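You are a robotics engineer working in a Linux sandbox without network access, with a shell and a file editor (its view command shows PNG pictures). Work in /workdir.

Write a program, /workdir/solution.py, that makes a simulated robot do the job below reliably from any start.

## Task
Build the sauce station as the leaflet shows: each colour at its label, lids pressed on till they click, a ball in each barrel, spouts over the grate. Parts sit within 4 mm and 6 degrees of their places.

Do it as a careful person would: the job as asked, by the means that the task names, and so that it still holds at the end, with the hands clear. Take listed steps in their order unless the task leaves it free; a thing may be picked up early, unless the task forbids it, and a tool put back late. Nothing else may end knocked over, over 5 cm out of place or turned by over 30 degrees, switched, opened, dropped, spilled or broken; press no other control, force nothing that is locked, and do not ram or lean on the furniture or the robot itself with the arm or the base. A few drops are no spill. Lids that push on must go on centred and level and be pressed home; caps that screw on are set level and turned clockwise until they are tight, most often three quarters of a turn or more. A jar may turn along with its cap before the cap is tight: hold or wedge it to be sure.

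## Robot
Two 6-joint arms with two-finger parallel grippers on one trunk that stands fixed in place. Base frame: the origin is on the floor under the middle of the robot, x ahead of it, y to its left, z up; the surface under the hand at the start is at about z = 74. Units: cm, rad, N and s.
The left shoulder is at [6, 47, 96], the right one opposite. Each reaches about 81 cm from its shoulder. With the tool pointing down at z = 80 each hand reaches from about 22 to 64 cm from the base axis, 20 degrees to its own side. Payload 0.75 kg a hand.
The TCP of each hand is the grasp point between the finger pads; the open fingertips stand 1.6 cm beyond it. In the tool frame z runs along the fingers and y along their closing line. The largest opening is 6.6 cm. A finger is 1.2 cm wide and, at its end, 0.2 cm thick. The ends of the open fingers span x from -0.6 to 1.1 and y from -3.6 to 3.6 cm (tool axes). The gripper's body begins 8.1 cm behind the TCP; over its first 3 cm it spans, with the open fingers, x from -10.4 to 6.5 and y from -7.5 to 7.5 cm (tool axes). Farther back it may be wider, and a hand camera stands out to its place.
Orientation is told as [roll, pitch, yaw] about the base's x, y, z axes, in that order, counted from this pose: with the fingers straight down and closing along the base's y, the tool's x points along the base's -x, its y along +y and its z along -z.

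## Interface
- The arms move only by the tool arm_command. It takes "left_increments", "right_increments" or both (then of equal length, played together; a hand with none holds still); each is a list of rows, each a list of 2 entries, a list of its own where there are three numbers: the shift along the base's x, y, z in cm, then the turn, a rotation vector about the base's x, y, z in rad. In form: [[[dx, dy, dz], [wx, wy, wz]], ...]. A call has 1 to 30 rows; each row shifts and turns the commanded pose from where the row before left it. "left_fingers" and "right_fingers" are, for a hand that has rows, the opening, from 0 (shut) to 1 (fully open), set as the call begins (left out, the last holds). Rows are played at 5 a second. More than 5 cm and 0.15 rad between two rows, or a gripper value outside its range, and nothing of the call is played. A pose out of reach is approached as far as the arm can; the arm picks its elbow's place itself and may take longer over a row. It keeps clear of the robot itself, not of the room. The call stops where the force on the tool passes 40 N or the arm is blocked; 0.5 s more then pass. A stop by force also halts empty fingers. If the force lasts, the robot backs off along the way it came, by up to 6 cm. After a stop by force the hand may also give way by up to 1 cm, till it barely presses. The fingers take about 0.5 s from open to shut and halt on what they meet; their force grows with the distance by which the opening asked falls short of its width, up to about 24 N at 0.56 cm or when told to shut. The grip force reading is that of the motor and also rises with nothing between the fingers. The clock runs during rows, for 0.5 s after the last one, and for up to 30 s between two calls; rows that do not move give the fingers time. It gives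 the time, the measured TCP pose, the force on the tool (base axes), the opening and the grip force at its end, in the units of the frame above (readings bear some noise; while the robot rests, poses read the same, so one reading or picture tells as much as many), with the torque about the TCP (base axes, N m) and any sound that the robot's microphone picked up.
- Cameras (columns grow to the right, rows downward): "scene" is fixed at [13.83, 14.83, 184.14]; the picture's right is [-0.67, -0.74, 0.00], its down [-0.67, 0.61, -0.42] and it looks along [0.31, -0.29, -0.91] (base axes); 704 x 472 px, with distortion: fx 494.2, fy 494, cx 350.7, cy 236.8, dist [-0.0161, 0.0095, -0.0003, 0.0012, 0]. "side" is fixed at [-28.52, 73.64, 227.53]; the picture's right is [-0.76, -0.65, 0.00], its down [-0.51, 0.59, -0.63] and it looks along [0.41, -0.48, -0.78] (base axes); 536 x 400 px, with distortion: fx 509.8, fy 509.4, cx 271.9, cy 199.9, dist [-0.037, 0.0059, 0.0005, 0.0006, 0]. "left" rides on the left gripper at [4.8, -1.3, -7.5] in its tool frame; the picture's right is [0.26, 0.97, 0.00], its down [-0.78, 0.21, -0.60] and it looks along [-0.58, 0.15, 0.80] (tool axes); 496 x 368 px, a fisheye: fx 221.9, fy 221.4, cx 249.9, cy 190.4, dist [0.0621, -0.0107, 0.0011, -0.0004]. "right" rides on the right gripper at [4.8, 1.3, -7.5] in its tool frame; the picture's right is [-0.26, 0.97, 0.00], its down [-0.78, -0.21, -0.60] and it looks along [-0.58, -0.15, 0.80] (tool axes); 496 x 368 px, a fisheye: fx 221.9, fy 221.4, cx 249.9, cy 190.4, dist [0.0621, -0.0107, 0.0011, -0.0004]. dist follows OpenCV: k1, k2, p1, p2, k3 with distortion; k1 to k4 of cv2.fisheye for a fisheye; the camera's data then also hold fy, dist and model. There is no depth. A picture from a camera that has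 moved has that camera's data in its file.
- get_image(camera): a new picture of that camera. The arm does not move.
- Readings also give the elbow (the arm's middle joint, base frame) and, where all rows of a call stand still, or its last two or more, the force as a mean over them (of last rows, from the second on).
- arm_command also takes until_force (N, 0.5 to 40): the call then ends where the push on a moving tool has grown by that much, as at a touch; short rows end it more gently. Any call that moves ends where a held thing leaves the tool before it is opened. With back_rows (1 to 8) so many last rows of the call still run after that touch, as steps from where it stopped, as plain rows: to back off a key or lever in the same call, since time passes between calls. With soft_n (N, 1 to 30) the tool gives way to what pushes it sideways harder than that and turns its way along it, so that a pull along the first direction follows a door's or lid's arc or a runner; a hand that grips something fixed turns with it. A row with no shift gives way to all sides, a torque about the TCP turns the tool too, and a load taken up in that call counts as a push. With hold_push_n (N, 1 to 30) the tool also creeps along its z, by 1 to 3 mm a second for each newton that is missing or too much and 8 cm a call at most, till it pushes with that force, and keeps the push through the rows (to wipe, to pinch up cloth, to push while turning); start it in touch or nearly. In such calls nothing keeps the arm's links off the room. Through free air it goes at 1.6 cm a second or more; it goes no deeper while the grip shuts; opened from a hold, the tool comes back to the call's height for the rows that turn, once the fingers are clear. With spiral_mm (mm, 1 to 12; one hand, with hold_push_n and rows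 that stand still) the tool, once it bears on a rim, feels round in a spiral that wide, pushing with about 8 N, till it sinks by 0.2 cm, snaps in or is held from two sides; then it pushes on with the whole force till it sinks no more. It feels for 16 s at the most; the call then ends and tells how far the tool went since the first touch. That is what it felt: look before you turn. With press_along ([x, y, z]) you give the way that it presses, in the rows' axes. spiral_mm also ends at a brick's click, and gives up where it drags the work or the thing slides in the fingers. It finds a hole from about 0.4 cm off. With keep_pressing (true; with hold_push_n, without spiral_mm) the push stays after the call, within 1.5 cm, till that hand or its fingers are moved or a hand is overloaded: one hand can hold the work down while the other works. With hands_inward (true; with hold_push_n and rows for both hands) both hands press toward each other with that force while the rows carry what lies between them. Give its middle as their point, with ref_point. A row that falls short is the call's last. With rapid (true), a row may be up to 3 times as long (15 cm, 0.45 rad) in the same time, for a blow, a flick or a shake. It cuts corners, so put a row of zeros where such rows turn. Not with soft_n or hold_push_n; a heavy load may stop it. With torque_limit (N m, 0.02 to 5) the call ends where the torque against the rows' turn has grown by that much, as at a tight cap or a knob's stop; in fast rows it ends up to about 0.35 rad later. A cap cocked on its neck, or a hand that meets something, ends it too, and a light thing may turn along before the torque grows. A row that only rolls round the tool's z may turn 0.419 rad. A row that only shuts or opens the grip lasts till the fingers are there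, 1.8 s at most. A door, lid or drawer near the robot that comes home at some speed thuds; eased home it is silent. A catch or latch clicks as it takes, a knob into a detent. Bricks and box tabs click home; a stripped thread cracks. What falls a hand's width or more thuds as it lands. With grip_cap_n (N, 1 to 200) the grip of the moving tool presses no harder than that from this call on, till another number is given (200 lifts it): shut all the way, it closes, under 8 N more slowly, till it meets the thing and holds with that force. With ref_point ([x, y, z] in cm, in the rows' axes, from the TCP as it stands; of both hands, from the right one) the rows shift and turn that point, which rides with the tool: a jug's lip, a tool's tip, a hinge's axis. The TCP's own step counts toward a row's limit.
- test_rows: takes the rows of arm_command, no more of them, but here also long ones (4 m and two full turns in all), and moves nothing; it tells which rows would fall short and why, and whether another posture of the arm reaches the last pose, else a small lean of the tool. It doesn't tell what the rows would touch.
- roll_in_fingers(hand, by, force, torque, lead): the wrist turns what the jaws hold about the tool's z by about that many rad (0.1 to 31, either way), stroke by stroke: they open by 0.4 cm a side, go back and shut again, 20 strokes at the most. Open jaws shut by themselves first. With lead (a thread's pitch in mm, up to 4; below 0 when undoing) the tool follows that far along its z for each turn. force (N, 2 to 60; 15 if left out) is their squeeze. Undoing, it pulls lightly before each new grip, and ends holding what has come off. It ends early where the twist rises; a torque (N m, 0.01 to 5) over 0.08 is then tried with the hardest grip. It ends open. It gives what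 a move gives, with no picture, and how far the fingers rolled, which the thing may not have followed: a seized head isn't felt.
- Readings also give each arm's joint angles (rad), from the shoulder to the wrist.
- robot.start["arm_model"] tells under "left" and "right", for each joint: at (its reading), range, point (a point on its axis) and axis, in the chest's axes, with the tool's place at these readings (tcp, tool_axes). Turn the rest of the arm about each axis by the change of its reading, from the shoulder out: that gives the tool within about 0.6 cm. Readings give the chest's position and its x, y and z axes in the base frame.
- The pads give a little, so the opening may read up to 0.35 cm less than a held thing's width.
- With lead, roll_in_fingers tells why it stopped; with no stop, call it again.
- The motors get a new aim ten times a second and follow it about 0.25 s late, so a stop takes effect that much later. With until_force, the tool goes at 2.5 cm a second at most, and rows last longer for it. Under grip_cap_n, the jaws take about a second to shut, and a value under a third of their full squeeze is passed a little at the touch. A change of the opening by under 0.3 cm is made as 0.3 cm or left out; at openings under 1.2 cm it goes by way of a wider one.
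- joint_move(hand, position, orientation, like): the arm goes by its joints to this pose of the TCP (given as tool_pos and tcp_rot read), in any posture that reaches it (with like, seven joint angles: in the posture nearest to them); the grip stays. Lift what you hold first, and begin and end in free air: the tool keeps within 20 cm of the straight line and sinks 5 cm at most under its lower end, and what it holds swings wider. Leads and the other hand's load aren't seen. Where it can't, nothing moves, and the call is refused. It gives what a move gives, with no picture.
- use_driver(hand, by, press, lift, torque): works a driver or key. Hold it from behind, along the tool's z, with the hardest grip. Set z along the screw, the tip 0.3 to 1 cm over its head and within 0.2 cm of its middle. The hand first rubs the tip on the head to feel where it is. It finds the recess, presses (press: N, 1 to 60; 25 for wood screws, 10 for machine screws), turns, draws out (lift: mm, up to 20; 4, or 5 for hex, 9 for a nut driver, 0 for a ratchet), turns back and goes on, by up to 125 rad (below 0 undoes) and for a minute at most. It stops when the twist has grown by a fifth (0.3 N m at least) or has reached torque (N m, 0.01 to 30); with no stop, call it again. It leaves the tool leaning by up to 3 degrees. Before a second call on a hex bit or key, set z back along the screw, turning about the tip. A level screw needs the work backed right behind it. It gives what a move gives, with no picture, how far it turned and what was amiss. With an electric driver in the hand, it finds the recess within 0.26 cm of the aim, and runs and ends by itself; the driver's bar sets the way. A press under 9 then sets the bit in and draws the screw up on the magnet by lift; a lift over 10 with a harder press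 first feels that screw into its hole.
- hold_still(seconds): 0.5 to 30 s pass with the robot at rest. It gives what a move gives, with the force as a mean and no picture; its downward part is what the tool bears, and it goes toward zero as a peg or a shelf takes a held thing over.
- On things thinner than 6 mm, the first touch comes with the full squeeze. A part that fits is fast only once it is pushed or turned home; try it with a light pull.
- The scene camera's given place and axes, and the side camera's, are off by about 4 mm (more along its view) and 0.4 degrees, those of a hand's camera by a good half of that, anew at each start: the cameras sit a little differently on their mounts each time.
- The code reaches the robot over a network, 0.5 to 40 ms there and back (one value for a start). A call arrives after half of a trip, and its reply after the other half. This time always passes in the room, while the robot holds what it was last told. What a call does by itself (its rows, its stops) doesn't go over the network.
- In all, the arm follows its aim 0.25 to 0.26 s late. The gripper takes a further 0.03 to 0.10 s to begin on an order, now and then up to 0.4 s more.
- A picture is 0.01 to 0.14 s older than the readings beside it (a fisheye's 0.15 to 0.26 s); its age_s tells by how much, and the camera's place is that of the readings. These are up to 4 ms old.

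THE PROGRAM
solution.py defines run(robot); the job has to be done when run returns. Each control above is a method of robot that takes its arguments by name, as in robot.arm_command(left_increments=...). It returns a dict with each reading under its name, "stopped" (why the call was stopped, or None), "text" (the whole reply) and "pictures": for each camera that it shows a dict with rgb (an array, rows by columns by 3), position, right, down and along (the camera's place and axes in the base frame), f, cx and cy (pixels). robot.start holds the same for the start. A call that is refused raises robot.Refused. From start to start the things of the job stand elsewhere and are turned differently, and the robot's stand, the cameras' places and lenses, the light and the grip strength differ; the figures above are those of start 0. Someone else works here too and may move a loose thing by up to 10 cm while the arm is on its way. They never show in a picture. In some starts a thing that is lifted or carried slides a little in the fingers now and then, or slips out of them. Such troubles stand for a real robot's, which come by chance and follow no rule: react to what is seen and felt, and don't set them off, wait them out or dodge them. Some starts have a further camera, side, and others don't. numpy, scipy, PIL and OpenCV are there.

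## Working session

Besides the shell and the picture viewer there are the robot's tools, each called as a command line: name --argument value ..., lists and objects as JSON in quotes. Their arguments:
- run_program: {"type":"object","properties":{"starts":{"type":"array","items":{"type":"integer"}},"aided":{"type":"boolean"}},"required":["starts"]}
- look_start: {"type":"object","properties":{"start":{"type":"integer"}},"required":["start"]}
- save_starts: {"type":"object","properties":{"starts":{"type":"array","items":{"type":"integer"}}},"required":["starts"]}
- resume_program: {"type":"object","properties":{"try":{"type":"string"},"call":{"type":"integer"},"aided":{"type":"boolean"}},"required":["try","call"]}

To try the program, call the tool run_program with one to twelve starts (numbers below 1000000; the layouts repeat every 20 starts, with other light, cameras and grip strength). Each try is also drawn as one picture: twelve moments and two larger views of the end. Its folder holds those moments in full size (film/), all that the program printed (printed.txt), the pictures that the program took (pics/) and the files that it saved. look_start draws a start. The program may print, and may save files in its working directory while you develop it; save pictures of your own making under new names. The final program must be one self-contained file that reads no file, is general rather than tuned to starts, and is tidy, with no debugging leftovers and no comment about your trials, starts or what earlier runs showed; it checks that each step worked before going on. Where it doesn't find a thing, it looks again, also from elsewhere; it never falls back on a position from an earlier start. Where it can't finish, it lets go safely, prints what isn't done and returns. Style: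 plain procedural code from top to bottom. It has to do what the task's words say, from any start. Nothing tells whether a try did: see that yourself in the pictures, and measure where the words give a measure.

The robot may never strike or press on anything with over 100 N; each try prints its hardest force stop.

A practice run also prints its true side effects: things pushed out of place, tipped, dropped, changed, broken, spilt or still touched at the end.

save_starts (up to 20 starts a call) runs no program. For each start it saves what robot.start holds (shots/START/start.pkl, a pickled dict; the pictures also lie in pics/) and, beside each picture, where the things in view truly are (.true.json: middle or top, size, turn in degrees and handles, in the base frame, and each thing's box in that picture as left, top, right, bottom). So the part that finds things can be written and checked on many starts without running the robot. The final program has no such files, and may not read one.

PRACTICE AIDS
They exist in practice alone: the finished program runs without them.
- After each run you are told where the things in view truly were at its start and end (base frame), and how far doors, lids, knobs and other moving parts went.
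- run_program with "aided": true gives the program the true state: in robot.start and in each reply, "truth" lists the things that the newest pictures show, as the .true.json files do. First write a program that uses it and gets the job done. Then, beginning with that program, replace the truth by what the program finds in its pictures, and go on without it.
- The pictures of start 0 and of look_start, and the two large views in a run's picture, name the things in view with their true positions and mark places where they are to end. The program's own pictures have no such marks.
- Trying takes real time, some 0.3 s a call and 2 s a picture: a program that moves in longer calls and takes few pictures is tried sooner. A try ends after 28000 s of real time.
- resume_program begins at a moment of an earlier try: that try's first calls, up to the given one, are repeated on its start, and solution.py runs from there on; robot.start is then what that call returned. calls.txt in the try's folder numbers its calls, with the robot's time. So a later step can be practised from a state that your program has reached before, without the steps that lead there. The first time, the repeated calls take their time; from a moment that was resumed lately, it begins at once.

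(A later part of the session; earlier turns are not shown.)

```bash
cd /workdir && cat src/f_search.py src/c_state.py
```

```text
# ---------------------------------------------------------------- finding things

COLOURS = {"brown": (0.2, 0.1), "yellow": (0.13, 0.3), "red": (0.5, -0.03)}
STANDING = {"station": spread(0.4, 0, 0, 2), "jar tray": spread(0.4, 0, 0, 2), "pump tray": spread(0.4, 0, 0, 2),
            "grate": spread(0.3, 0.03, 0.1, 1.5), "jar": spread(0.3, 0.03, 0.2, 0), "lid": spread(0.3, 0.03, 0.3, 0),
            "barrel": spread(0.2, 0.03, 1.5, 0), "ball": spread(0.2, 0.05, 0, 0), "spring": spread(0.2, 0.04, 1, 15),
            "plunger": spread(0.2, 0.05, 2, 4)}
LEAST_MATCH = {"station": 0.4, "jar tray": 0.4, "pump tray": 0.35, "grate": 0.36, "jar": 0.42, "lid": 0.42,
               "barrel": 0.4, "ball": 0.28, "spring": 0.3, "plunger": 0.4}
# How a part that has fallen over may lie, flat or propped up: the slope of its axis and its turn about that axis.
LYING = {"jar": [(0, 0)], "barrel": [(0.063, 0), (0.42, 0)], "spring": [(0, 0), (0, np.pi)],
         "plunger": [(0.14, 0.165), (0.14, np.pi - 0.165), (0.5, 0.5), (0.5, np.pi - 0.5)]}
FURNITURE = ("station", "jar tray", "pump tray")
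YAW_STEPS = {"station": np.arange(0, 360, 8), "jar tray": np.arange(-120, -59, 5), "pump tray": np.arange(-120, -59, 5),
             "grate": np.arange(0, 180, 6), "plunger": np.arange(0, 360, 15), "spring": np.arange(0, 360, 90)}


def distance_to(kind, points):
    """How far points, given in a shape's frame, lie outside its solids."""
    distance = np.full(points.shape[:-1], 99.0)
    for low, high in SHAPES[kind]["boxes"]:
        out = np.maximum(low - points, points - high)
        distance = np.minimum(distance, np.linalg.norm(np.maximum(out, 0), axis=-1) + np.minimum(out.max(-1), 0))
    for x, y, r, low, high in SHAPES[kind]["cylinders"]:
        wide, tall = np.hypot(points[..., 0] - x, points[..., 1] - y) - r, np.maximum(low - points[..., 2], points[..., 2] - high)
        distance = np.minimum(distance, np.hypot(np.maximum(wide, 0), np.maximum(tall, 0)) + np.minimum(np.maximum(wide, tall), 0))
    return distance


def middle_of(kind):
    return SHAPES[kind]["edges"][:, :3].mean(0)


def lies(frame):
    return lean_of(frame) > 0.8


def resting_spread(kind, frame):
    """How well the pose of a thing that has just been found is known."""
    return spread(0.4, 0.5, 5, 10 * (kind in YAW_STEPS)) if lies(frame) else STANDING[kind]


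def lying_poses(kind):
    """The poses of a part on its side, with its middle over the origin."""
    edges, poses = SHAPES[kind]["edges"], []
    for azimuth, (slope, roll) in product(AROUND, LYING.get(kind, [])):
        turn = spin(2, azimuth) @ spin(1, np.pi / 2 - slope) @ spin(2, roll)
        poses.append(pose((*-turn[:2] @ middle_of(kind), (edges[:, 6] - edges[:, :3] @ turn[2]).max()), turn))
    return poses


def ground(places):
    """The height of the table, tray or station under each place."""
    heights = np.zeros(len(places))
    for name, low, high, height in (
            ("jar tray", (-JAR_TRAY_X, JAR_TRAY_NEAR), (JAR_TRAY_X, JAR_TRAY_FAR), TRAY_FLOOR),
            ("pump tray", (PUMP_TRAY_LEFT, PUMP_TRAY_NEAR), (PUMP_TRAY_RIGHT, PUMP_TRAY_FAR), TRAY_FLOOR),
            ("station", (-APRON_X, APRON_FRONT), (APRON_X, BLOCK_FRONT), APRON_TOP),
            ("station", (-BLOCK_X, BLOCK_FRONT), (BLOCK_X, BLOCK_BACK), BLOCK_TOP)):
        local = apply(inverse(where(name)), np.c_[places[:, :2], heights])[:, :2]
        heights[((local > low) & (local < high)).all(1)] = height
    return heights + where("table")[2, 3]


def resting_poses(name, centre, reach, step, fallen):
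    """Poses in which a thing may stand round a place, or lie if it has fallen, clear of the other things."""
    kind = NODES[name]["kind"]
    grid = np.dstack(np.meshgrid(*[np.arange(-reach, reach + step, step)] * 2)).reshape(-1, 2)
    places = grid[np.linalg.norm(grid, axis=1) <= reach] + centre[:2]
    part = kind in GRIPS
    places = np.c_[places, ground(places) if part else np.full(len(places), where("table")[2, 3])]
    for other in things() if part else ():
        if other != name and NODES[other]["kind"] in GRIPS and NODES[other]["sure"]:
            middles = apply(inverse(where(other)), places + (0, 0, middle_of(kind)[2]))
            places = places[distance_to(NODES[other]["kind"], middles) > 0.5]
    poses = [flat_pose(0, 0, 0, yaw) for yaw in np.radians(YAW_STEPS.get(kind, [0]))] + (lying_poses(kind) if fallen else [])
    frames = np.repeat(poses, len(places), 0)
    frames[:, :3, 3] += np.tile(places, (len(poses), 1))
    return frames


def scan(view, name, frames, blur, count):
    """The most promising of many poses, at least a little apart."""
    camera = where(view["camera"])
    eyes = np.einsum("nji,nj->ni", frames[:, :3, :3], camera[:3, 3] - frames[:, :3, 3])
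    _, sides = np.unique(np.round(unit(eyes) * 5) @ (1, 20, 400), return_inverse=True)
    scores = np.zeros(len(frames))
    for side in range(sides.max() + 1):
        points, tangents, _ = own_outline(name, eyes[sides == side].mean(0))
        skip = 1 + len(points) // 90
        scores[sides == side] = rate(layer(view, name), points[::skip], tangents[::skip] * skip, inverse(camera) @ frames[sides == side], blur)
    scores[(frames[:, :3, 3] - camera[:3, 3]) @ camera[:3, 2] < 3] = -1
    best = []
    while len(best) < count and scores.max() > 0.05:
        best.append(frames[scores.argmax()])
        scores[(np.linalg.norm(frames[:, :3, 3] - best[-1][:3, 3], axis=1) < 1.3)
               & (np.einsum("nij,ij->n", frames[:, :3, :3], best[-1][:3, :3]) > 2.7)] = -1
    return best


def match(view, name, share=0.3):
    """How well the picture shows a thing where it is believed to be; None if less than this share of it could show."""
    edges = visible_edges(view, [name]).get(name)
    frame = relative(view, name)[0]
    if edges is None or len(edges[0]) < share * min(200, len(own_outline(name, inverse(frame)[:3, 3])[0])):
        return None
    return float(rate(layer(view, name), *edges[:2], frame[None], 1.3)[0])


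def slotted(view):
    """Whether the grate's slots show; its outline alone is much like that of the empty recess."""
    along = np.arange(-11.5, 11.5, 0.1)
    points = apply(where("grate"), np.c_[along, 0 * along, np.full(len(along), GRATE_TOP)])
    seen = in_sight(view, points, np.full(len(points), "grate"))
    if seen.sum() < 60:
        return False
    grey = sample(view["image"], project(view, apply(inverse(where(view["camera"])), points[seen]))[None])[0].mean(1)
    waves = np.convolve(np.diff(grey) * np.exp(2j * np.pi * along[seen][1:]), np.ones(30) / 30, "valid")
    note("slots", np.median(abs(waves)))  #dev
    return np.median(abs(waves)) > 1.5


def pale_disc(view, name):
    """Whether a loose ball's place shows a pale spot whose hue differs from all round it."""
    middle, hues = apply(relative(view, name)[0], (0, 0, BALL_R)), layer(view, name)["image"]
    rim = ring(view["f"] * BALL_R / np.linalg.norm(middle), 0, 16)[None, :, :2]
    inside, outside = (project(view, middle) + share * rim for share in (0.55, 1.6))
    own = sample(hues, inside)[0].mean(0)
    return (np.percentile(np.linalg.norm(sample(hues, outside)[0] - own, axis=1), 25) > 14 and np.linalg.norm(own) < 110
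            and sample(view["image"], inside).mean() > 0.88 * np.median(sample(view["image"], outside).mean(2)))


def genuine(view, name):
    kind = NODES[name]["kind"]
    return slotted(view) if kind == "grate" else pale_disc(view, name) if kind == "ball" else True


def shows(view, name):
    return (match(view, name) or 0) > LEAST_MATCH[NODES[name]["kind"]] and genuine(view, name)


def swing(name, degrees):
    """Allows for a turn of a held part about the place where it is held."""
    node = NODES[name]
    turns = np.eye(3)[:3 if node["kind"] in YAW_STEPS else 0 if node["kind"] == "ball" else 2]
    steps = np.c_[np.cross((0, 0, grip_of(name)[0]), turns), turns] * np.radians(degrees)
    FILTER["cov"][node["at"], node["at"]] += steps.T @ steps


def slip(name, share):
    """Allows that a held part has slid between the fingers and turned about their closing line."""
    node = NODES[name]
    across, closing, along = node["pose"][:3, :3]
    steps = share * np.array([np.r_[0.4 * across, 0, 0, 0], np.r_[0.5 * along, 0, 0, 0],
                              0.14 * np.r_[np.cross((0, 0, grip_of(name)[0]), closing), closing]])
    FILTER["cov"][node["at"], node["at"]] += steps.T @ steps


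def unsettle(name, share=1.0):
    """Allows that a thing has been pushed."""
    if name in FURNITURE:
        loosen(name, share * spread(1.0, 0, 0, 4))
    elif NODES[name]["parent"] in HANDS:
        loosen(name, share * spread(0.1, 0.1, 0, 7 * (NODES[name]["kind"] in YAW_STEPS)))
        swing(name, share * 2)
        slip(name, share)
    else:
        loosen(name, share * spread(0.35, 0.45, 0, 0))
        swing(name, share * 7)


def turn_to_fit(view, name):
    """Tries every turn of a standing spring or plunger about its own axis."""
    frame, yaws = relative(view, name)[0], np.radians(np.arange(0, 360, 3))
    edges = visible_edges(view, [name]).get(name)
    if edges is None:
        return False
    points, tangents, groups = edges
    keep = groups >= (6 if NODES[name]["kind"] == "plunger" else 0)
    if keep.sum() < 20:
        return False
    scores = rate(view, points[keep], tangents[keep], np.array([frame @ flat_pose(0, 0, 0, yaw) for yaw in yaws]), 1.5)
    if scores.max() < max(scores[[-1, 0, 1]].max() + 0.15, 0.35):
        return False
    note("turned", name, np.degrees(yaws[scores.argmax()]), scores[0], scores.max())  #dev
    put(name, NODES[name]["parent"], NODES[name]["pose"] @ flat_pose(0, 0, 0, yaws[scores.argmax()]),
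        resting_spread(NODES[name]["kind"], where(name)))
    return True


def photograph(robot, camera):
    return prepare(robot.get_image(camera=camera)["pictures"][camera], camera)


def look(robot, camera):
    """Takes a picture and fits it; a tray, the station or a held part that does not fit is sought more widely."""
    view = photograph(robot, camera)
    for name in FURNITURE:
        unsettle(name, 0.02)
    before, view["report"] = snapshot(), observe(view)
    eye = where(view["camera"])[:3, 3]
    near = [name for name in FURNITURE if np.linalg.norm(apply(where(name), middle_of(name)) - eye) < 36]
    near += [name for name in in_hand() if NODES[name]["kind"] != "ball" and (
        NODES[name]["parent"] == camera or NODES[name]["kind"] != "spring" and np.linalg.norm(where(name)[:3, 3] - eye) < 30)]
    scores = {name: match(view, name) for name in near}
    astray = [name for name, score in scores.items() if score is not None and score < LEAST_MATCH[NODES[name]["kind"]]]
    if astray:
        plain = snapshot()
        restore(before)
        for name in astray:
            unsettle(name)
        report = observe(view)
        gain = sum((match(view, name) or 0) - score for name, score in scores.items() if score is not None)
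        note("astray", camera, {name: round(scores[name], 2) for name in astray}, gain)  #dev
        if gain > 0.12 and any(shows(view, name) for name in astray):
            view["report"] = report
        else:
            restore(plain)
    note_hues(view)
    return view


def unexplained(view, name):
    """The view without the edges that the other things account for."""
    usable = view["usable"].copy()
    known = [other for other in things() if other != name and (NODES[other]["sure"] or other in FURNITURE)]
    for other, (points, tangents, _) in visible_edges(view, known).items():
        ends = [project(view, apply(relative(view, other)[0], points + side * tangents)) for side in (-0.5, 0.5)]
        cv2.polylines(usable, np.stack(ends, 1).round().astype(np.int32), False, 0, 2)
    return with_edges(dict(view, usable=usable), view["image"]) | {"usable": view["usable"]}


def has_room(name):
    """Whether a thing keeps out of the parts that are known to be where they are believed."""
    solids = SHAPES[NODES[name]["kind"]]["cylinders"].reshape(-1, 5) if name not in FURNITURE else np.zeros((0, 5))
    core = apply(where(name), np.c_[solids[:, :2], solids[:, 3:].mean(1)])
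    return all((distance_to(NODES[other]["kind"], apply(inverse(where(other)), core)) > 0.5 * solids[:, 2]).all()
               for other in things() if other != name and NODES[other]["kind"] in GRIPS and NODES[other]["sure"])


def search(view, name, centre, reach, least, fallen=False):
    """Looks for a thing round a place, and moves it there in the filter if it is found."""
    node, kind = NODES[name], NODES[name]["kind"]
    before = dict(node)
    view = unexplained(view, name) if kind in LYING else view
    scale = view["f"] / np.linalg.norm(where(view["camera"])[:3, 3] - centre)
    step = max(0.45, 4.0 / scale) * (1 if kind in GRIPS else 1.5)
    frames, results = resting_poses(name, centre, reach, step, fallen), []
    node.update(parent=None, lost=False)
    for frame in scan(view, name, frames, 2.5 if step * scale < 6 else 4, 24 if fallen else 10):
        node["pose"] = frame
        sigma = resting_spread(kind, frame) * [step / 0.5, step / 0.5, 1, 1, 1, 2]
        for blurs in ((2.5, 2.5, 1.5), (1.5, 1.3)):
            edges = visible_edges(view, [name]).get(name)
            if edges:
                change = best_step(layer(view, name), *edges[:2], relative(view, name)[0], np.diag(sigma ** 2), blurs)
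                node["pose"] = node["pose"] @ nudges(change[None])[0]
            sigma = sigma / 2
        results.append(((match(view, name, 0.55) or 0) * genuine(view, name) * has_room(name), node["pose"]))
    node.update(before)
    score, frame = max(results, default=(0, None), key=lambda result: (
        result[0] > least, result[0] - (0.02 if kind in GRIPS and not fallen else 0.005) * np.linalg.norm(result[1][:3, 3] - centre)))
    note("search", name, view["camera"], np.array(sorted([r[0] for r in results])[::-1][:4]), None if frame is None else frame[:3, 3])  #dev
    if score > least:
        if kind == "grate" and frame[:3, 0] @ where(name)[:3, 0] < 0:
            frame = frame @ flat_pose(0, 0, 0, np.pi)
        HUES.pop(name, None)
        put(name, "table", inverse(where("table")) @ frame, resting_spread(kind, frame))
        node["sure"] = True
    return score > least


def is_loose(name):
    """Whether a thing is a part that is neither held nor built in."""
    return NODES[name]["kind"] in GRIPS and not any(rides_on(name, carrier) for carrier in HANDS + ("station",))


def review(view):
    """Checks the loose parts that a near picture should show, and looks round for those of which it shows nothing."""
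    eye, missing, changed = where(view["camera"])[:3, 3], [], []
    for name in filter(is_loose, things()):
        if np.linalg.norm(where(name)[:3, 3] - eye) < 45 and match(view, name) is not None:
            if NODES[name]["kind"] in ("spring", "plunger") and turn_to_fit(view, name):
                changed.append(name)
            if shows(view, name):
                NODES[name]["sure"] = True
            elif (match(view, name) or 0) < (0.17 if NODES[name]["sure"] else 0.3):
                note("missing", name, match(view, name))  #dev
                NODES[name]["sure"] = False
                missing.append(name)
    changed += [name for name in missing if search(view, name, where(name)[:3, 3], 12, LEAST_MATCH[NODES[name]["kind"]] + 0.1)]
    if changed:
        view["report"].update(observe(view, sorted(set(changed))))
        note_hues(view)


def hue(view, name, points):
    """Redness and yellowness of those points of a thing that show; None if too few do."""
    points = apply(where(name), points)
    points = points[in_sight(view, points, np.full(len(points), name))]
    if len(points) < 5:
        return None
    red, green, blue = np.median(sample(view["rgb"], project(view, apply(inverse(where(view["camera"])), points))[None])[0], 0)
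    return np.array([red - green, green - blue]) / (red + green + blue + 15)


def note_hues(view):
    """Collects the colours of the jars, lids, plungers and labels that the picture shows."""
    for name, (found, _) in view["report"].items():
        kind, eye = NODES[name]["kind"], inverse(relative(view, name)[0])[:3, 3]
        spots = {}
        if kind == "jar":
            spots[name] = [(*(JAR_R * spin(2, angle) @ unit(eye * (1, 1, 0)))[:2], z) for angle in (-0.6, 0, 0.6) for z in (7, 7.7, 8.4, 9.1)]
        elif kind in ("lid", "plunger"):
            spots[name] = ring(2.05, LID_TOP, 16)[:, :3] if kind == "lid" else ring(0.9, HEAD_TOP, 12)[:, :3]
        elif kind == "station" and unit(eye)[1] < -0.25:
            spots = {f"label {i}": [((i - 1) * HOLE_PITCH + x, BLOCK_FRONT, z) for x in np.linspace(-2.6, 2.6, 6) for z in (4.1, 5.4)]
                     for i in range(3)}
        for key, points in spots.items():
            seen = hue(view, name, points) if found > 0.55 else None
            if seen is not None:
                HUES.setdefault(key, []).append(seen)


def by_colour(kind):
    """Which of three things has which colour, with allowance for the cameras' cast."""
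    def misfit(names):
        off = np.array([np.median(HUES[name], 0) - hue for name, hue in zip(names, COLOURS.values()) if name in HUES])
        return ((off - 0.7 * off.mean(0)) ** 2).sum() if len(off) else 0
    return dict(zip(COLOURS, min(permutations(f"{kind} {i}" for i in range(3)), key=misfit)))


def lay_out_kit():
    """The first guess for each part is the place that its tray has for it."""
    for i, side in enumerate((-1, 0, 1)):
        for kind, tray, x, y, lift in (
                ("ball", "jar tray", side * SEAT_PITCH, 0, 0.07), ("lid", "jar tray", side * 8.7, 8.8, 0), ("jar", "jar tray", side * 8.7, 19, 0),
                ("spring", "pump tray", 0.3 + side * 6.4, -7.5, 0), ("barrel", "pump tray", side * SOCKET_PITCH, 0, 0),
                ("plunger", "pump tray", side * SOCKET_PITCH, ROD_SOCKET_Y, 0)):
            put(f"{kind} {i}", tray, flat_pose(x, y, TRAY_FLOOR + lift), STANDING[kind], kind)
    put("grate", "pump tray", flat_pose(13.9, 3, TRAY_FLOOR, np.pi / 2), STANDING["grate"], "grate")




# ---------------------------------------------------------------- what is known, and how well

NODES = {}
FILTER = {"cov": np.zeros((0, 0))}
ARMS = {}
HUES = {}
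HEARD = []
BUILT, TAKEN_FROM = {}, {}
JOINT_ERROR = np.radians([0.5, 0.6, 0.8, 1.5, 2.0, 4.0])
HAND_SLACK = np.array([0.08, 0.08, 0.08, 0.005, 0.005, 0.005])


def spread(across, along, lean, yaw):
    """Standard deviations of a pose in its own axes; the angles are given in degrees."""
    return np.array([across, across, along, *np.radians([lean, lean, yaw])])


def put(name, parent, local, sigma, kind=None):
    """Sets a node's pose in its parent's frame and forgets what was known of it."""
    if name not in NODES:
        size = len(FILTER["cov"])
        NODES[name] = {"at": slice(size, size + 6), "kind": kind}
        FILTER["cov"] = np.pad(FILTER["cov"], (0, 6))
    node = NODES[name]
    node.update(parent=parent, pose=local, lost=False, sure=False)
    FILTER["cov"][node["at"], :] = FILTER["cov"][:, node["at"]] = 0
    loosen(name, sigma)


def loosen(name, sigma):
    at = NODES[name]["at"]
    FILTER["cov"][at, at] += np.diag(np.square(sigma))


def locate(name):
    """A node's pose in the base frame, and the matrix from the filter's errors to its twist."""
    node = NODES[name]
    if node["parent"]:
        frame, twist = locate(node["parent"])
    else:
        frame, twist = np.eye(4), np.zeros((6, len(FILTER["cov"])))
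    if name in HANDS:
        frame, points, axes = forward(name, ARMS[name]["joints"] + NODES[name + " joints"]["pose"])
        twist[:, NODES[name + " joints"]["at"]] = np.c_[np.cross(points, axes), axes].T
    frame = frame @ node["pose"]
    turn = frame[:3, :3]
    twist[:, node["at"]] = np.block([[turn, np.cross(frame[:3, 3], turn.T).T], [np.zeros((3, 3)), turn]])
    return frame, twist


def where(name):
    return locate(name)[0]


def rides_on(name, carrier):
    return name is not None and (name == carrier or rides_on(NODES[name]["parent"], carrier))


def correct(step):
    for node in NODES.values():
        part = step[node["at"]]
        if node["pose"].ndim == 1:
            node["pose"] = node["pose"] + part
        elif part.any():
            node["pose"] = node["pose"] @ nudges(part[None])[0]


def snapshot():
    return {name: dict(node) for name, node in NODES.items()}, FILTER["cov"].copy()


def restore(state):
    for name, node in state[0].items():
        NODES[name].update(node)
    FILTER["cov"] = state[1].copy()


def renew_slack(hand, distance):
    """What the joints' offsets leave unexplained changes as the hand moves."""
    keep, node = np.exp(-(distance + 0.3) / 20), NODES[hand]
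    error = np.r_[node["pose"][:3, 3], turn_between(np.eye(4), node["pose"])]
    node["pose"] = nudges(keep * error[None])[0]
    FILTER["cov"][node["at"], :] *= keep
    FILTER["cov"][:, node["at"]] *= keep
    loosen(hand, np.sqrt(1 - keep ** 2) * HAND_SLACK)


def camera_pose(picture):
    axes = np.array([picture["right"], picture["down"], picture["along"]], float).T
    return pose(picture["position"], Rotation.from_matrix(axes).as_matrix())


def take_readings(reply):
    HEARD.extend((reply.get("heard") or "").replace(",", " ").split())
    for hand in HANDS:
        ARMS[hand].update(joints=np.array(reply[hand + "_joint angles"])[[0, 1, 3, 4, 5, 6]] * JOINT_SIGNS[hand],
                          width=reply[hand + "_gripper_width"], force=np.array(reply[hand + "_force"]))


def begin(start):
    for store in (NODES, HUES, BUILT, TAKEN_FROM):
        store.clear()
    FILTER["cov"] = np.zeros((0, 0))
    for hand in HANDS:
        ARMS[hand] = {"lag": LAG_GUESS.copy(), "lag cov": np.array([np.diag(row ** 2) for row in LAG_DOUBT])}
    take_readings(start)
    put("table", None, flat_pose(0, 0, TABLE_Z), spread(0, 0.2, 0, 0))
    put("scene camera", None, camera_pose(start["pictures"]["scene"]), spread(0.55, 1.0, 0.5, 0.5))
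    for hand in HANDS:
        read = pose(start[hand + "_tool_pos"], Rotation.from_euler("xyz", start[hand + "_tcp_rot"]).as_matrix() @ TOOL_DOWN)
        put(hand + " joints", None, np.zeros(6), JOINT_ERROR)
        put(hand, None, np.eye(4), HAND_SLACK, "fingers")
        put(hand + " camera", hand, inverse(read) @ camera_pose(start["pictures"][hand]), spread(0.25, 0.3, 0.3, 0.3))
```

```bash
cd /workdir && cat src/d_vision.py src/g_plan.py
```

```text
# ---------------------------------------------------------------- seeing

def project(view, points):
    """Pixels of points that are given in the camera's frame."""
    x, y, z, k = points[..., 0], points[..., 1], points[..., 2], view["dist"]
    if view["model"] == "fisheye":
        r = np.sqrt(x * x + y * y) + 1e-9
        angle = np.arctan2(r, z)
        square = angle * angle
        scale = angle * (1 + square * (k[0] + square * (k[1] + square * (k[2] + square * k[3])))) / r
        u, v = x * scale, y * scale
    else:
        x, y = x / z, y / z
        square = x * x + y * y
        scale = 1 + square * (k[0] + square * (k[1] + square * k[4]))
        u = x * scale + 2 * k[2] * x * y + k[3] * (square + 2 * x * x)
        v = y * scale + 2 * k[3] * x * y + k[2] * (square + 2 * y * y)
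    return np.stack([view["f"] * u + view["cx"], view["fy"] * v + view["cy"]], -1)


def sample(image, pixels, mode=cv2.INTER_LINEAR):
    return cv2.remap(image, np.asarray(pixels, np.float32), None, mode)


def with_edges(view, image):
    """The view with this smoothed picture, its noise and a map of its edges' directions."""
    grid = np.dstack(np.meshgrid(np.arange(image.shape[1]), np.arange(image.shape[0]))).astype(np.float32)
    gx, gy = cv2.Sobel(image, -1, 1, 0, scale=0.125), cv2.Sobel(image, -1, 0, 1, scale=0.125)
    doubled = np.dstack([(gx * gx - gy * gy).sum(2), (2 * gx * gy).sum(2)])
    strength = np.sqrt(np.hypot(doubled[..., 0], doubled[..., 1])) + 1e-6
    angle = np.arctan2(doubled[..., 1], doubled[..., 0]) / 2
    across = np.dstack([np.cos(angle), np.sin(angle)])
    crest = (strength >= sample(strength, grid + across)) & (strength > sample(strength, grid - across))
    view = dict(view, image=image, maps={}, noise=max(0.7, float(np.percentile(strength[view["usable"] > 0], 40))))
    view["edges"] = doubled * (crest * view["usable"] * trust(view, strength) / strength ** 2)[..., None].astype(np.float32)
    return view


def prepare(picture, camera):
    rgb = picture["rgb"].astype(np.float32) + 8
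    usable = np.zeros(rgb.shape[:2], np.uint8)
    usable[4:-4, 4:-4] = 1
    if picture["model"] == "fisheye":
        rows, columns = np.indices(usable.shape)
        usable[np.hypot(columns - picture["cx"], rows - picture["cy"]) > 1.1 * picture["f"]] = 0
    view = dict(picture, camera=camera + " camera", dist=[float(k) for k in picture["dist"]], usable=usable)
    return with_edges(view, cv2.GaussianBlur(16 * np.sqrt(rgb), (0, 0), 0.7))


def layer(view, name):
    """The picture in which to look for a thing: a loose ball stands out best by its hue alone."""
    if NODES[name]["kind"] != "ball" or NODES[name]["parent"] in HANDS:
        return view
    if "hues" not in view:
        logs = np.log(cv2.GaussianBlur(view["rgb"].astype(np.float32) + 8, (0, 0), 1.0))
        view["hues"] = with_edges(view, 400 * (logs - logs.mean(2, keepdims=True)))
    return view["hues"]


def trust(view, strength):
    excess = np.maximum(strength - 2 * view["noise"], 0)
    return excess / (excess + 3)


def outline(kind, eye):
    """Points and tangents of a shape's edges as seen from a point, all in the shape's frame."""
    edges = SHAPES[kind]["edges"]
    points, tangents, radius = edges[:, :3], edges[:, 3:6], edges[:, 6:]
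    if kind == "ball":
        middle = points.mean(0)
        facing = Rotation.align_vectors([eye - middle], [(0, 0, 1)])[0].as_matrix()
        return middle + (points - middle) @ facing.T, tangents @ facing.T
    axis, sight = unit(tangents), eye - points
    sight = sight - axis * (sight * axis).sum(1, keepdims=True)
    lead = np.minimum(radius / (np.linalg.norm(sight, axis=1, keepdims=True) + 1e-9), 0.99)
    return points + radius * (lead * unit(sight) + np.sqrt(1 - lead ** 2) * np.cross(axis, unit(sight))), tangents


def behind(kind, points, eye, margin):
    """Which points a shape's solids hide from the eye, all in the shape's frame."""
    ray = eye - points
    ray[abs(ray) < 1e-9] = 1e-9
    hidden = np.zeros(len(points), bool)
    for low, high in SHAPES[kind]["boxes"]:
        a, b = (low - margin - points) / ray, (high + margin - points) / ray
        hidden |= np.minimum(np.maximum(a, b).min(1), 1) > np.maximum(np.minimum(a, b).max(1), 0)
    for x, y, r, low, high in SHAPES[kind]["cylinders"]:
        a, b, off = (low - margin - points[:, 2]) / ray[:, 2], (high + margin - points[:, 2]) / ray[:, 2], points[:, :2] - (x, y)
        square, cross = (ray[:, :2] ** 2).sum(1), (off * ray[:, :2]).sum(1)
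        root = np.sqrt(np.maximum(cross ** 2 - square * ((off ** 2).sum(1) - (r + margin) ** 2), 0))
        hidden |= (np.minimum(np.minimum(np.maximum(a, b), (root - cross) / square), 1)
                   > np.maximum(np.maximum(np.minimum(a, b), -(root + cross) / square), 0))
    for x, y, r, z in SHAPES[kind]["mouths"]:
        exits = points[:, :2] + ray[:, :2] * ((z - points[:, 2]) / ray[:, 2])[:, None]
        hidden &= (np.hypot(*(points[:, :2] - (x, y)).T) > r) | (np.hypot(*(exits - (x, y)).T) > r) | (eye[2] < z)
    return hidden


def robot_balls(hand, joints=None, width=None):
    """One arm and its gripper as balls in the base frame."""
    joints = (ARMS[hand]["joints"] if joints is None else joints) + NODES[hand + " joints"]["pose"]
    balls = hand_balls(hand, ARMS[hand]["width"] if width is None else width)
    return np.r_[np.c_[apply(forward(hand, joints)[0] @ NODES[hand]["pose"], balls[:, :3]), balls[:, 3]], arm_balls(hand, joints)]


def things():
    return [name for name, node in NODES.items() if node["kind"] and name not in HANDS and not node["lost"]]


def unblocked(eye, points, owners, balls):
    """Which points of the base frame neither these balls nor the other things hide from an eye."""
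    reach = np.linalg.norm(points - eye, axis=1, keepdims=True)
    along = (points - eye) / reach @ (balls[:, :3] - eye).T
    hit = (((balls[:, :3] - eye) ** 2).sum(1) - along ** 2 < (balls[:, 3] + 0.12) ** 2) & (along < reach) & (along > 0)
    seen = ~hit.any(1) | np.isin(owners, HANDS)
    for name in things():
        test = np.nonzero(seen & (owners != name))[0]
        into = inverse(where(name))
        seen[test] = ~behind(NODES[name]["kind"], apply(into, points[test]), apply(into, eye), -0.02)
    return seen


def in_sight(view, points, owners):
    """Which points of the base frame show in the picture."""
    camera = where(view["camera"])
    local = apply(inverse(camera), points)
    seen = local[:, 2] > 0.3 * np.linalg.norm(local, axis=1)
    if seen.any():
        seen[seen] = sample(view["usable"], project(view, local[seen])[None], cv2.INTER_NEAREST)[0] > 0
    balls = np.vstack([robot_balls(hand) for hand in HANDS])
    balls = balls[apply(inverse(camera), balls[:, :3])[:, 2] > balls[:, 3]]
    seen[seen] = unblocked(camera[:3, 3], points[seen], owners[seen], balls)
    return seen


def own_outline(name, eye):
    """A thing's edges that it does not hide itself, from an eye in its frame: points, tangents, groups."""
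    kind = NODES[name]["kind"]
    points, tangents = outline(kind, eye)
    keep = np.ones(len(points), bool) if kind in ("ball", "spring") else ~behind(kind, points, eye, -0.03)
    return points[keep], tangents[keep], SHAPES[kind]["group"][keep]


def visible_edges(view, names):
    """For each thing that shows, its visible edges in its own frame."""
    eye, frames = where(view["camera"])[:3, 3], {name: where(name) for name in names}
    found = {name: own_outline(name, apply(inverse(frames[name]), eye)) for name in names}
    owners = np.repeat(names, [len(found[name][0]) for name in names])
    seen = in_sight(view, np.vstack([apply(frames[name], found[name][0]) for name in names]), owners)
    return {name: [part[seen[owners == name]] for part in found[name]] for name in names if seen[owners == name].sum() >= 6}


def rate(view, points, tangents, frames, blur):
    """For many poses in the camera's frame: how much of these edges the picture shows, from -1 to 1."""
    if blur not in view["maps"]:
        view["maps"][blur] = np.clip(cv2.GaussianBlur(view["edges"], (0, 0), blur) * blur * 2.5, -1, 1)
    points, tangents, scores = points.astype(np.float32), tangents.astype(np.float32), []
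    for part in np.array_split(frames.astype(np.float32), 1 + len(frames) * len(points) // 40000):
        turns = part[:, :3, :3].transpose(0, 2, 1)
        places = points @ turns + part[:, None, :3, 3]
        pixels = project(view, places)
        run = project(view, places + tangents @ turns) - pixels
        du, dv, edges = run[..., 0], run[..., 1], sample(view["maps"][blur], pixels)
        length = np.sqrt(du * du + dv * dv) + 1e-6
        weight = np.minimum(length, 4)
        match = (edges[..., 0] * (dv * dv - du * du) - edges[..., 1] * 2 * du * dv) / length ** 2
        scores.append((weight * np.maximum(match, -0.2)).sum(1) / weight.sum(1))
    return np.concatenate(scores)


def best_step(view, points, tangents, frame, cov, blurs):
    """The step of a pose, drawn with this covariance, that best lays the edges on the picture's."""
    keep = RANDOM.permutation(len(points))[:260]
    values, vectors = np.linalg.eigh(cov)
    root = vectors * np.sqrt(np.maximum(values, 0))
    draws = RANDOM.normal(size=(900, 6)) * 1.2
    draws[0] = 0
    for blur in blurs:
        scores = rate(view, points[keep], tangents[keep], frame @ nudges(draws @ root.T), blur) - 0.003 * (draws ** 2).sum(1)
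        best = draws[np.argsort(-scores)[:30]]
        picks = RANDOM.integers(30, size=(2, 420))
        draws = np.r_[best, best[np.minimum(*picks)] + 0.6 * RANDOM.normal(size=(420, 30)) @ (best - best.mean(0)) / np.sqrt(30)]
    return root @ best[:4].mean(0)


def relative(view, name):
    """A thing's pose in the camera's frame, and the matrix from the filter's errors to steps of that pose."""
    (camera, camera_twist), (frame, twist) = locate(view["camera"]), locate(name)
    twist, back = twist - camera_twist, frame[:3, :3].T
    return inverse(camera) @ frame, np.r_[back @ (twist[:3] + np.cross(twist[3:].T, frame[:3, 3]).T), back @ twist[3:]]


def edge_rows(view, frame, points, tangents):
    """Pixels, normals and weights of edge points, and how a step of the pose moves them across the edge."""
    places = apply(frame, points)
    pixels = project(view, places)
    slopes = np.stack([(project(view, places + 1e-3 * axis) - pixels) * 1e3 for axis in frame[:3, :3].T], -1)
    run = np.einsum("nij,nj->ni", slopes, tangents)
    normals = unit(run[:, ::-1] * (1, -1))
    across = np.einsum("ni,nij->nj", normals, slopes)
    return pixels, normals, np.minimum(np.linalg.norm(run, axis=1) / 4, 1), np.c_[across, np.cross(points, across)]


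def edge_offsets(view, pixels, normals, sigma):
    """How far along its normal the likeliest edge lies from each pixel, and the trust in that edge."""
    offsets = np.arange(-2.5 * sigma - 1.5, 2.5 * sigma + 1.6, 0.5)
    spots = pixels[:, None] + offsets[:, None] * normals[:, None]
    left, middle, right = (sample(view["image"], spots + side * (normals[:, None, ::-1] * (1, -1))) for side in (-1.3, 0, 1.3))
    profile = (left + middle + right) / 3
    slope = np.linalg.norm(profile[:, 2:] - profile[:, :-2], axis=2)
    askew = np.linalg.norm(left - right, axis=2)[:, 2:-2] / 2.6
    before, peak, after = slope[:, :-2], slope[:, 1:-1], slope[:, 2:]
    worth = (peak >= before) * (peak > after) * trust(view, 1.3 * peak) * (askew < 0.6 * peak + 0.5)
    pick = (np.arange(len(pixels)), (worth * np.exp(-0.5 * (offsets[2:-2] / (1.5 * sigma)) ** 2)).argmax(1))
    fine = 0.25 * (before - after)[pick] / np.minimum((before - 2 * peak + after)[pick], -1e-6)
    return offsets[2:-2][pick[1]] + np.clip(fine, -0.25, 0.25), worth[pick]


def evidence(view, frame, edges, sigma):
    """What a thing's edges tell of its pose: information matrix and vector, share found, amount in view."""
    points, tangents, groups = edges
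    pixels, normals, weights, rows = edge_rows(view, frame, points, tangents)
    offsets, worth = edge_offsets(view, pixels, normals, sigma)
    found = (weights * (worth > 0.1) * (abs(offsets) < 1.1)).sum() / weights.sum()
    sure = weights * worth / (1 + (offsets / (1.5 * sigma)) ** 2) ** 2 / (0.5 ** 2 + sigma ** 2)
    both = np.c_[rows, offsets]
    gram = both.T @ (sure[:, None] * both)
    for group in np.unique(groups):
        member = groups == group
        common, bias = sure[member] @ both[member], 0.2 ** 2 + (0.02 * np.linalg.norm(rows[member, :3], axis=1).mean()) ** 2
        gram -= np.outer(common, common) / (sure[member].sum() + 1 / bias)
    return gram[:6, :6], gram[:6, 6], found, weights.sum()


def pixel_doubt(view, frame, edges, cov):
    rows = edge_rows(view, frame, *edges[:2])[3]
    return np.sqrt(((rows @ cov) * rows).sum(1).mean())


def blurs_for(doubt):
    return (6, 4, 4, 2.5, 2.5, 1.5, 1.5) if doubt > 8 else (2.5, 2.5, 1.5, 1.5) if doubt > 3.5 else (1.5, 1.5, 1)


def observe(view, names=None):
    """Fits the things' edges and updates the filter; gives for each the share and amount of its edges found."""
    names, own = list(names or things()), NODES[view["camera"]]["parent"]
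    if own and ARMS[own]["width"] > FULL_WIDTH - 0.06 and not carried(own):
        names.append(own)
    cov, total = FILTER["cov"], np.zeros(len(FILTER["cov"]))
    seen = visible_edges(view, names)
    standing = [name for name in seen if not any(rides_on(name, hand) for hand in HANDS)]

    # Coarse search: first for the camera against all that stands, then for each thing that is still in doubt.
    rough = cov
    leader = sorted(standing, key=lambda name: -len(seen[name][0]))[:1]
    for name, together in [(name, standing) for name in leader] + [(name, [n for n in seen if rides_on(n, name)]) for name in seen]:
        frame, link = relative(view, name)
        local_cov = link @ rough @ link.T
        doubt = pixel_doubt(view, frame, seen[name], local_cov)
        if doubt > 1.5:
            moves = [inverse(frame) @ relative(view, member)[0] for member in together]
            points = np.vstack([apply(move, seen[member][0]) for move, member in zip(moves, together)])
            tangents = np.vstack([seen[member][1] @ move[:3, :3].T for move, member in zip(moves, together)])
            step = best_step(layer(view, name), points, tangents, frame, local_cov, blurs_for(doubt))
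            rows = edge_rows(view, frame, points, tangents)[3]
            firm = rows.T @ rows / len(rows) * 8
            gain = rough @ link.T @ np.linalg.solve(np.eye(6) + firm @ local_cov, firm)
            if together is not standing and rate(layer(view, name), points, tangents, frame @ nudges(step[None]), 1.5)[0] < 0.2:
                continue
            rough, total = rough - gain @ link @ rough, total + gain @ step
            correct(gain @ step)
            if doubt > 4:
                seen.update(visible_edges(view, names))

    # Fine fit of all together; a thing whose edges are mostly missing has no say.
    report = {}
    for sigma in (2.0, 1.3, 0.9, 0.7, 0.7):
        if sigma == 0.9:
            seen = visible_edges(view, names)
        info, pull = np.zeros_like(cov), np.zeros(len(cov))
        for name, edges in seen.items():
            frame, link = relative(view, name)
            matrix, vector, found, amount = evidence(layer(view, name), frame, edges, sigma)
            report[name] = (found, amount)
            if sigma > 1 or found > 0.35:
                info, pull = info + link.T @ matrix @ link, pull + link.T @ vector
        after = np.linalg.solve(np.eye(len(cov)) + cov @ info, cov)
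        step = after @ (pull + info @ total) - total
        correct(step)
        total = total + step
    FILTER["cov"] = (after + after.T) / 2
    return report


def carried(hand):
    return [name for name in things() if rides_on(name, hand)]


def in_hand():
    return carried("left") + carried("right")




# ---------------------------------------------------------------- planning

# Where a part is held: the height on the part, the depth along the fingers, and the part's width there.
GRIPS = {"grate": (1.3, 1.05, 2 * GRATE_Y), "jar": (8.4, 0.3, 2 * JAR_R), "lid": (1.2, 0.9, 2 * LID_R),
         "barrel": (11.4, 0.9, 2 * NECK_R), "ball": (BALL_R, 1.3, 2 * BALL_R),
         "spring": (3.6, 0.6, 2 * (COIL_R + WIRE_R)), "plunger": (8.5, 0.7, 2 * HEAD_R)}
ROD_GRIP, FINGER_MIDDLE = (5.8, 0.9, 2 * ROD_R), 0.3
TILTS, AROUND = np.radians(np.arange(0, 56, 5)), np.radians(np.arange(0, 360, 10))
SIDE_TILTS = np.radians(np.r_[-110:-39:10, 40:111:10])
# The leaflet behind the pump tray and the wall beside it, in that tray's frame.
SHAPES["surroundings"] = shape([line((0, 0, 0), (0, 0, 1), 1)], [((-20, 24, 0), (25, 55, 12)), ((-20, 28, 0), (25, 55, 32)),
                                                                ((29, -15, 0), (60, 55, 99))])


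def true_pose(hand, joints):
    return forward(hand, joints + NODES[hand + " joints"]["pose"])[0] @ NODES[hand]["pose"]


def loaded_balls(hand, postures, width=None):
    """For each posture the arm, the gripper and what it carries, as balls."""
    balls = np.array([robot_balls(hand, joints, width) for joints in postures])
    for name in carried(hand):
        edges = SHAPES[NODES[name]["kind"]]["edges"][::4]
        load = [np.c_[apply(true_pose(hand, joints) @ NODES[name]["pose"], edges[:, :3]), edges[:, 6]] for joints in postures]
        balls = np.concatenate([balls, load], 1)
    return balls


def clearances(hand, postures, width=None, partner=None, loaded=True):
    """For each obstacle, how near each posture comes to it; partner holds the other arm's postures."""
    balls = loaded_balls(hand, postures, width) if loaded else np.array([robot_balls(hand, joints, width) for joints in postures])
    middles, sizes = balls[..., :3], balls[..., 3]
    gaps = {"table": (middles[..., 2] - sizes).min(1) - where("table")[2, 3] - TRAY_FLOOR}
    solids = [(name, NODES[name]["kind"], name) for name in things() if not rides_on(name, hand) and not rides_on(name, OTHER[hand])]
    for name, kind, frame in solids + [("surroundings", "surroundings", "pump tray")]:
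        gaps[name] = (distance_to(kind, apply(inverse(where(frame)), middles)) - sizes).min(1)
    others = loaded_balls(OTHER[hand], partner or [ARMS[OTHER[hand]]["joints"]]).reshape(-1, 4)
    gaps[OTHER[hand]] = np.array([(cdist(row[:, :3], others[:, :3]) - row[:, 3:] - others[:, 3]).min() for row in balls]) - 2
    return gaps


def least(gaps):
    return np.min(list(gaps.values()), 0)


def strain(joints):
    """A cost that grows as the arm nears the ends of its range."""
    room = np.minimum(joints - JOINT_LOW, JOINT_HIGH - joints)
    return 2 * (np.maximum(1 - room / (0.3, 0.2, 0.35, 0.5, 0.35, 0.5), 0) ** 2).sum() + 0.25 * joints[3] ** 2


def raised(hand, joints, height):
    """The posture with the tool higher, and drawn in where the arm would not reach."""
    tool = true_pose(hand, joints)
    inward = unit((SHOULDER[hand] - tool[:3, 3]) * (1, 1, 0))
    for back in np.linspace(0, 5, 26) ** 2:
        higher = joints_for(hand, shifted(tool, back * inward + (0, 0, height)))
        if higher is not None:
            return higher
    return joints


def rise(robot, hand, height, width=None):
    follow(robot, hand, [raised(hand, ARMS[hand]["joints"], part) for part in np.linspace(0, height, int(height) + 2)[1:]], width, False)


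def route(hand, goal, width):
    """A path of the joints to a posture: up, across and down, as low as leaves room all the way."""
    start, best = ARMS[hand]["joints"], (-np.inf, None)
    ends = least(clearances(hand, [start, goal], width))
    for up, down in sorted(product((0, 4, 8, 13, 20), repeat=2), key=sum):
        first, last = raised(hand, start, up) if up else start, raised(hand, goal, down) if down else goal
        legs = [swing_path(start, first, 2.2) if up else [], swing_path(first, last), swing_path(last, goal, 2.2) if down else []]
        path = sum(legs, [])
        places = np.array([forward(hand, joints)[0][:3, 3] for joints in path])
        aside = [np.linalg.norm((places - forward(hand, end)[0][:3, 3])[:, :2], axis=1) for end in (start, goal)]
        wanted = np.minimum(np.minimum(ends[0] + 0.3 * aside[0], ends[1] + 0.3 * aside[1]), 3) - 0.25
        spare = (least(clearances(hand, path, width)) - wanted).min()
        if spare > best[0]:
            best = (spare, path)
        if spare > 0:
            break
    if best[0] < 0: note("tight route", hand, best[0], ends, {k: round(float(v.min()), 1) for k, v in clearances(hand, best[1], width).items() if v.min() < 1})  #dev
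    return best[1]


def travel(robot, hand, goal, width=None):
    widest = None if width is None else max(width, ARMS[hand]["width"])
    follow(robot, hand, route(hand, goal, widest), width)


def home(hand):
    return joints_for(hand, pose(SHOULDER[hand] + (24, 3 * np.sign(SHOULDER[hand][1]), 10), tool_turn(0, 0.1)))


def has_fallen(name):
    """Whether a part lies on its side, or did so when it was taken."""
    return lies(TAKEN_FROM[name] if NODES[name]["parent"] in HANDS else where(name))


def by_rod(name):
    """Whether this is a plunger that has to be held by its rod: when it lies, the spout bars the way to its head."""
    return NODES[name]["kind"] == "plunger" and has_fallen(name)


def grip_of(name):
    return ROD_GRIP if by_rod(name) else GRIPS[NODES[name]["kind"]]


def grip_on(name, tilt, azimuth, along=0.0):
    """The tool's pose in a part's frame."""
    height, depth, _ = grip_of(name)
    turn = tool_turn(azimuth, tilt)
    return pose((along, 0, height) - turn @ (FINGER_MIDDLE, 0, depth), turn)


def opening(name, room):
    return min(grip_of(name)[2] + 2 * room, FULL_WIDTH)


def posture_costs(hand, tools, width, lifts, any_way_round=False):
    """How awkward each tool pose is, with the way up from it; infinite where it cannot be had."""
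    costs, postures, owners = np.full(len(tools), np.inf), [], []
    for index, tool in enumerate(tools):
        aside = wrap(np.arctan2(-tool[0, 1], tool[1, 1]) - bearing(hand, tool[:3, 3]))
        column = [joints_for(hand, shifted(tool, (0, 0, lift))) for lift in lifts] if abs(aside) < 1.9 or any_way_round else [None]
        if all(joints is not None for joints in column):
            costs[index] = max(map(strain, column)) + 0.6 * min(abs(aside), 1.9) ** 2
            postures, owners = postures + column[:2], owners + [index] * 2
    if postures:
        gaps = clearances(hand, postures, width, [home(OTHER[hand])], loaded=False)
        crowding = sum(3 * np.maximum(1.4 - gap, 0) ** 2 * (0.3 if name == "table" else 1) for name, gap in gaps.items())
        np.add.at(costs, owners, np.where(least(gaps) < 0.02, np.inf, crowding) * np.tile((1, 0.3), len(owners) // 2))
    return costs


def plan_grip(hand, name, goal, rise):
    """The grip, in the part's frame, that suits both the part's place and its goal; with its cost."""
    kind, here, fallen = NODES[name]["kind"], where(name), has_fallen(name)
    tilts = SIDE_TILTS[abs(SIDE_TILTS) > 1.1 * by_rod(name)] if fallen else TILTS
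    if kind == "grate":
        ways, around = np.array(list(product(TILTS - 0.35, (-2.5, -1.2, 0, 1.2, 2.5)))), (0, np.pi)
    else:
        ways, around = np.c_[tilts, 0 * tilts], AROUND
    grips = [grip_on(name, tilt, azimuth, along * np.cos(azimuth)) for tilt, along in ways for azimuth in around]
    picks = posture_costs(hand, [here @ grip for grip in grips], opening(name, 0.8), (0, 2.5, 5), fallen).reshape(len(ways), -1)
    places = posture_costs(hand, [goal @ grip for grip in grips], opening(name, 0.4), (0, 2.5, rise), fallen).reshape(len(ways), -1)
    if kind == "plunger" and not fallen:
        costs = picks + places + np.where(abs(np.sin(AROUND)) < 0.6, np.inf, 2 * np.cos(AROUND) ** 2)
    else:
        costs = picks + (places.min() if kind == "ball" else places.min(1, keepdims=True))
    costs += ((abs(ways) - (0.4 * (kind not in ("grate", "ball")), 0)) ** 2 @ (12 if kind == "ball" else 2, 0.15))[:, None]
    return grips[costs.argmin()], costs.min()


def eye_pose(hand, target, azimuth, down, distance):
    """The tool pose from which the hand's camera looks at a point from below the fingertips."""
    turn, ray = tool_turn(azimuth, 1.08 - down), spin(2, azimuth) @ (np.cos(down), 0, -np.sin(down))
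    return pose(target - distance * ray - turn @ NODES[hand + " camera"]["pose"][:3, 3], turn)


def viewpoint(hand, points, down, distance, azimuth=None, partner=None):
    """The posture that best shows these points, from about so steeply, so far and in this direction."""
    target, options = points.mean(0), []
    azimuth = bearing(hand, target) if azimuth is None else azimuth
    for aside, steeper, farther in product(np.radians(np.arange(-60, 61, 15)), (-0.17, 0, 0.17, 0.35), (0, 4, 8, 14, 22)):
        way = bearing(hand, target) + aside
        tool = eye_pose(hand, target, way, down + steeper, distance + farther)
        joints = joints_for(hand, tool)
        if joints is not None:
            options.append((strain(joints) + 1.5 * wrap(way - azimuth) ** 2 + 8 * steeper ** 2 + 0.15 * farther, joints, tool))
    if not options:
        return None
    options.sort(key=lambda option: option[0])
    gaps = least(clearances(hand, [joints for _, joints, _ in options], FULL_WIDTH, (partner or []) + [ARMS[OTHER[hand]]["joints"]]))
    screen, best = robot_balls(OTHER[hand], partner[0] if partner else None), (np.inf, None)
    for (cost, joints, tool), gap in zip(options, gaps):
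        cost += 0.5 * max(3 - gap, 0) ** 2
        if gap > 1.2 and cost < best[0]:
            cost += 6 * (~unblocked(apply(tool, NODES[hand + " camera"]["pose"][:3, 3]), points, np.full(len(points), ""), screen)).mean()
            best = min(best, (cost, joints), key=lambda pair: pair[0])
    return best[1]


def show(robot, hand, points, down, distance, azimuth=None, partner=None):
    """Takes a picture of these points from a good place; None if there is none."""
    joints = viewpoint(hand, points, down, distance, azimuth, partner)
    if joints is None:
        note("no viewpoint", hand)  #dev
        return None
    travel(robot, hand, joints, FULL_WIDTH)
    return look(robot, hand)


def overhead(hand, point):
    """The posture that has the hand's camera straight over a point and a free sight of it; None if there is none."""
    mount, options = NODES[hand + " camera"]["pose"], []
    balls = hand_balls(hand, FULL_WIDTH)
    ahead = balls[balls[:, 2] > mount[2, 3] + 1]
    for tilt, roll, height in product(1.2 * TILTS, np.radians(np.arange(-150, 151, 15)), (11, 14)):
        turn = tool_turn(bearing(hand, point), tilt) @ spin(2, roll)
        joints, askew = joints_for(hand, pose(point + (0, 0, height) - turn @ mount[:3, 3], turn)), np.pi - lean_of(turn @ mount[:3, :3])
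        if joints is not None and askew < 0.68 and (np.hypot(*turn[:2] @ (ahead[:, :3] - mount[:3, 3]).T) > ahead[:, 3] + 0.7).all():
            options.append((strain(joints) + 3 * askew ** 2 + 0.2 * roll ** 2 + 0.2 * height, joints))
    gaps = least(clearances(hand, [joints for _, joints in options], FULL_WIDTH)) if options else []
    return min((option for option, gap in zip(options, gaps) if gap > 1.2), key=lambda option: option[0], default=(0, None))[1]


def overview(robot):
    """A picture of the scene camera with both hands out of the way."""
    for hand in HANDS:
        travel(robot, hand, home(hand))
    return photograph(robot, "scene")
```

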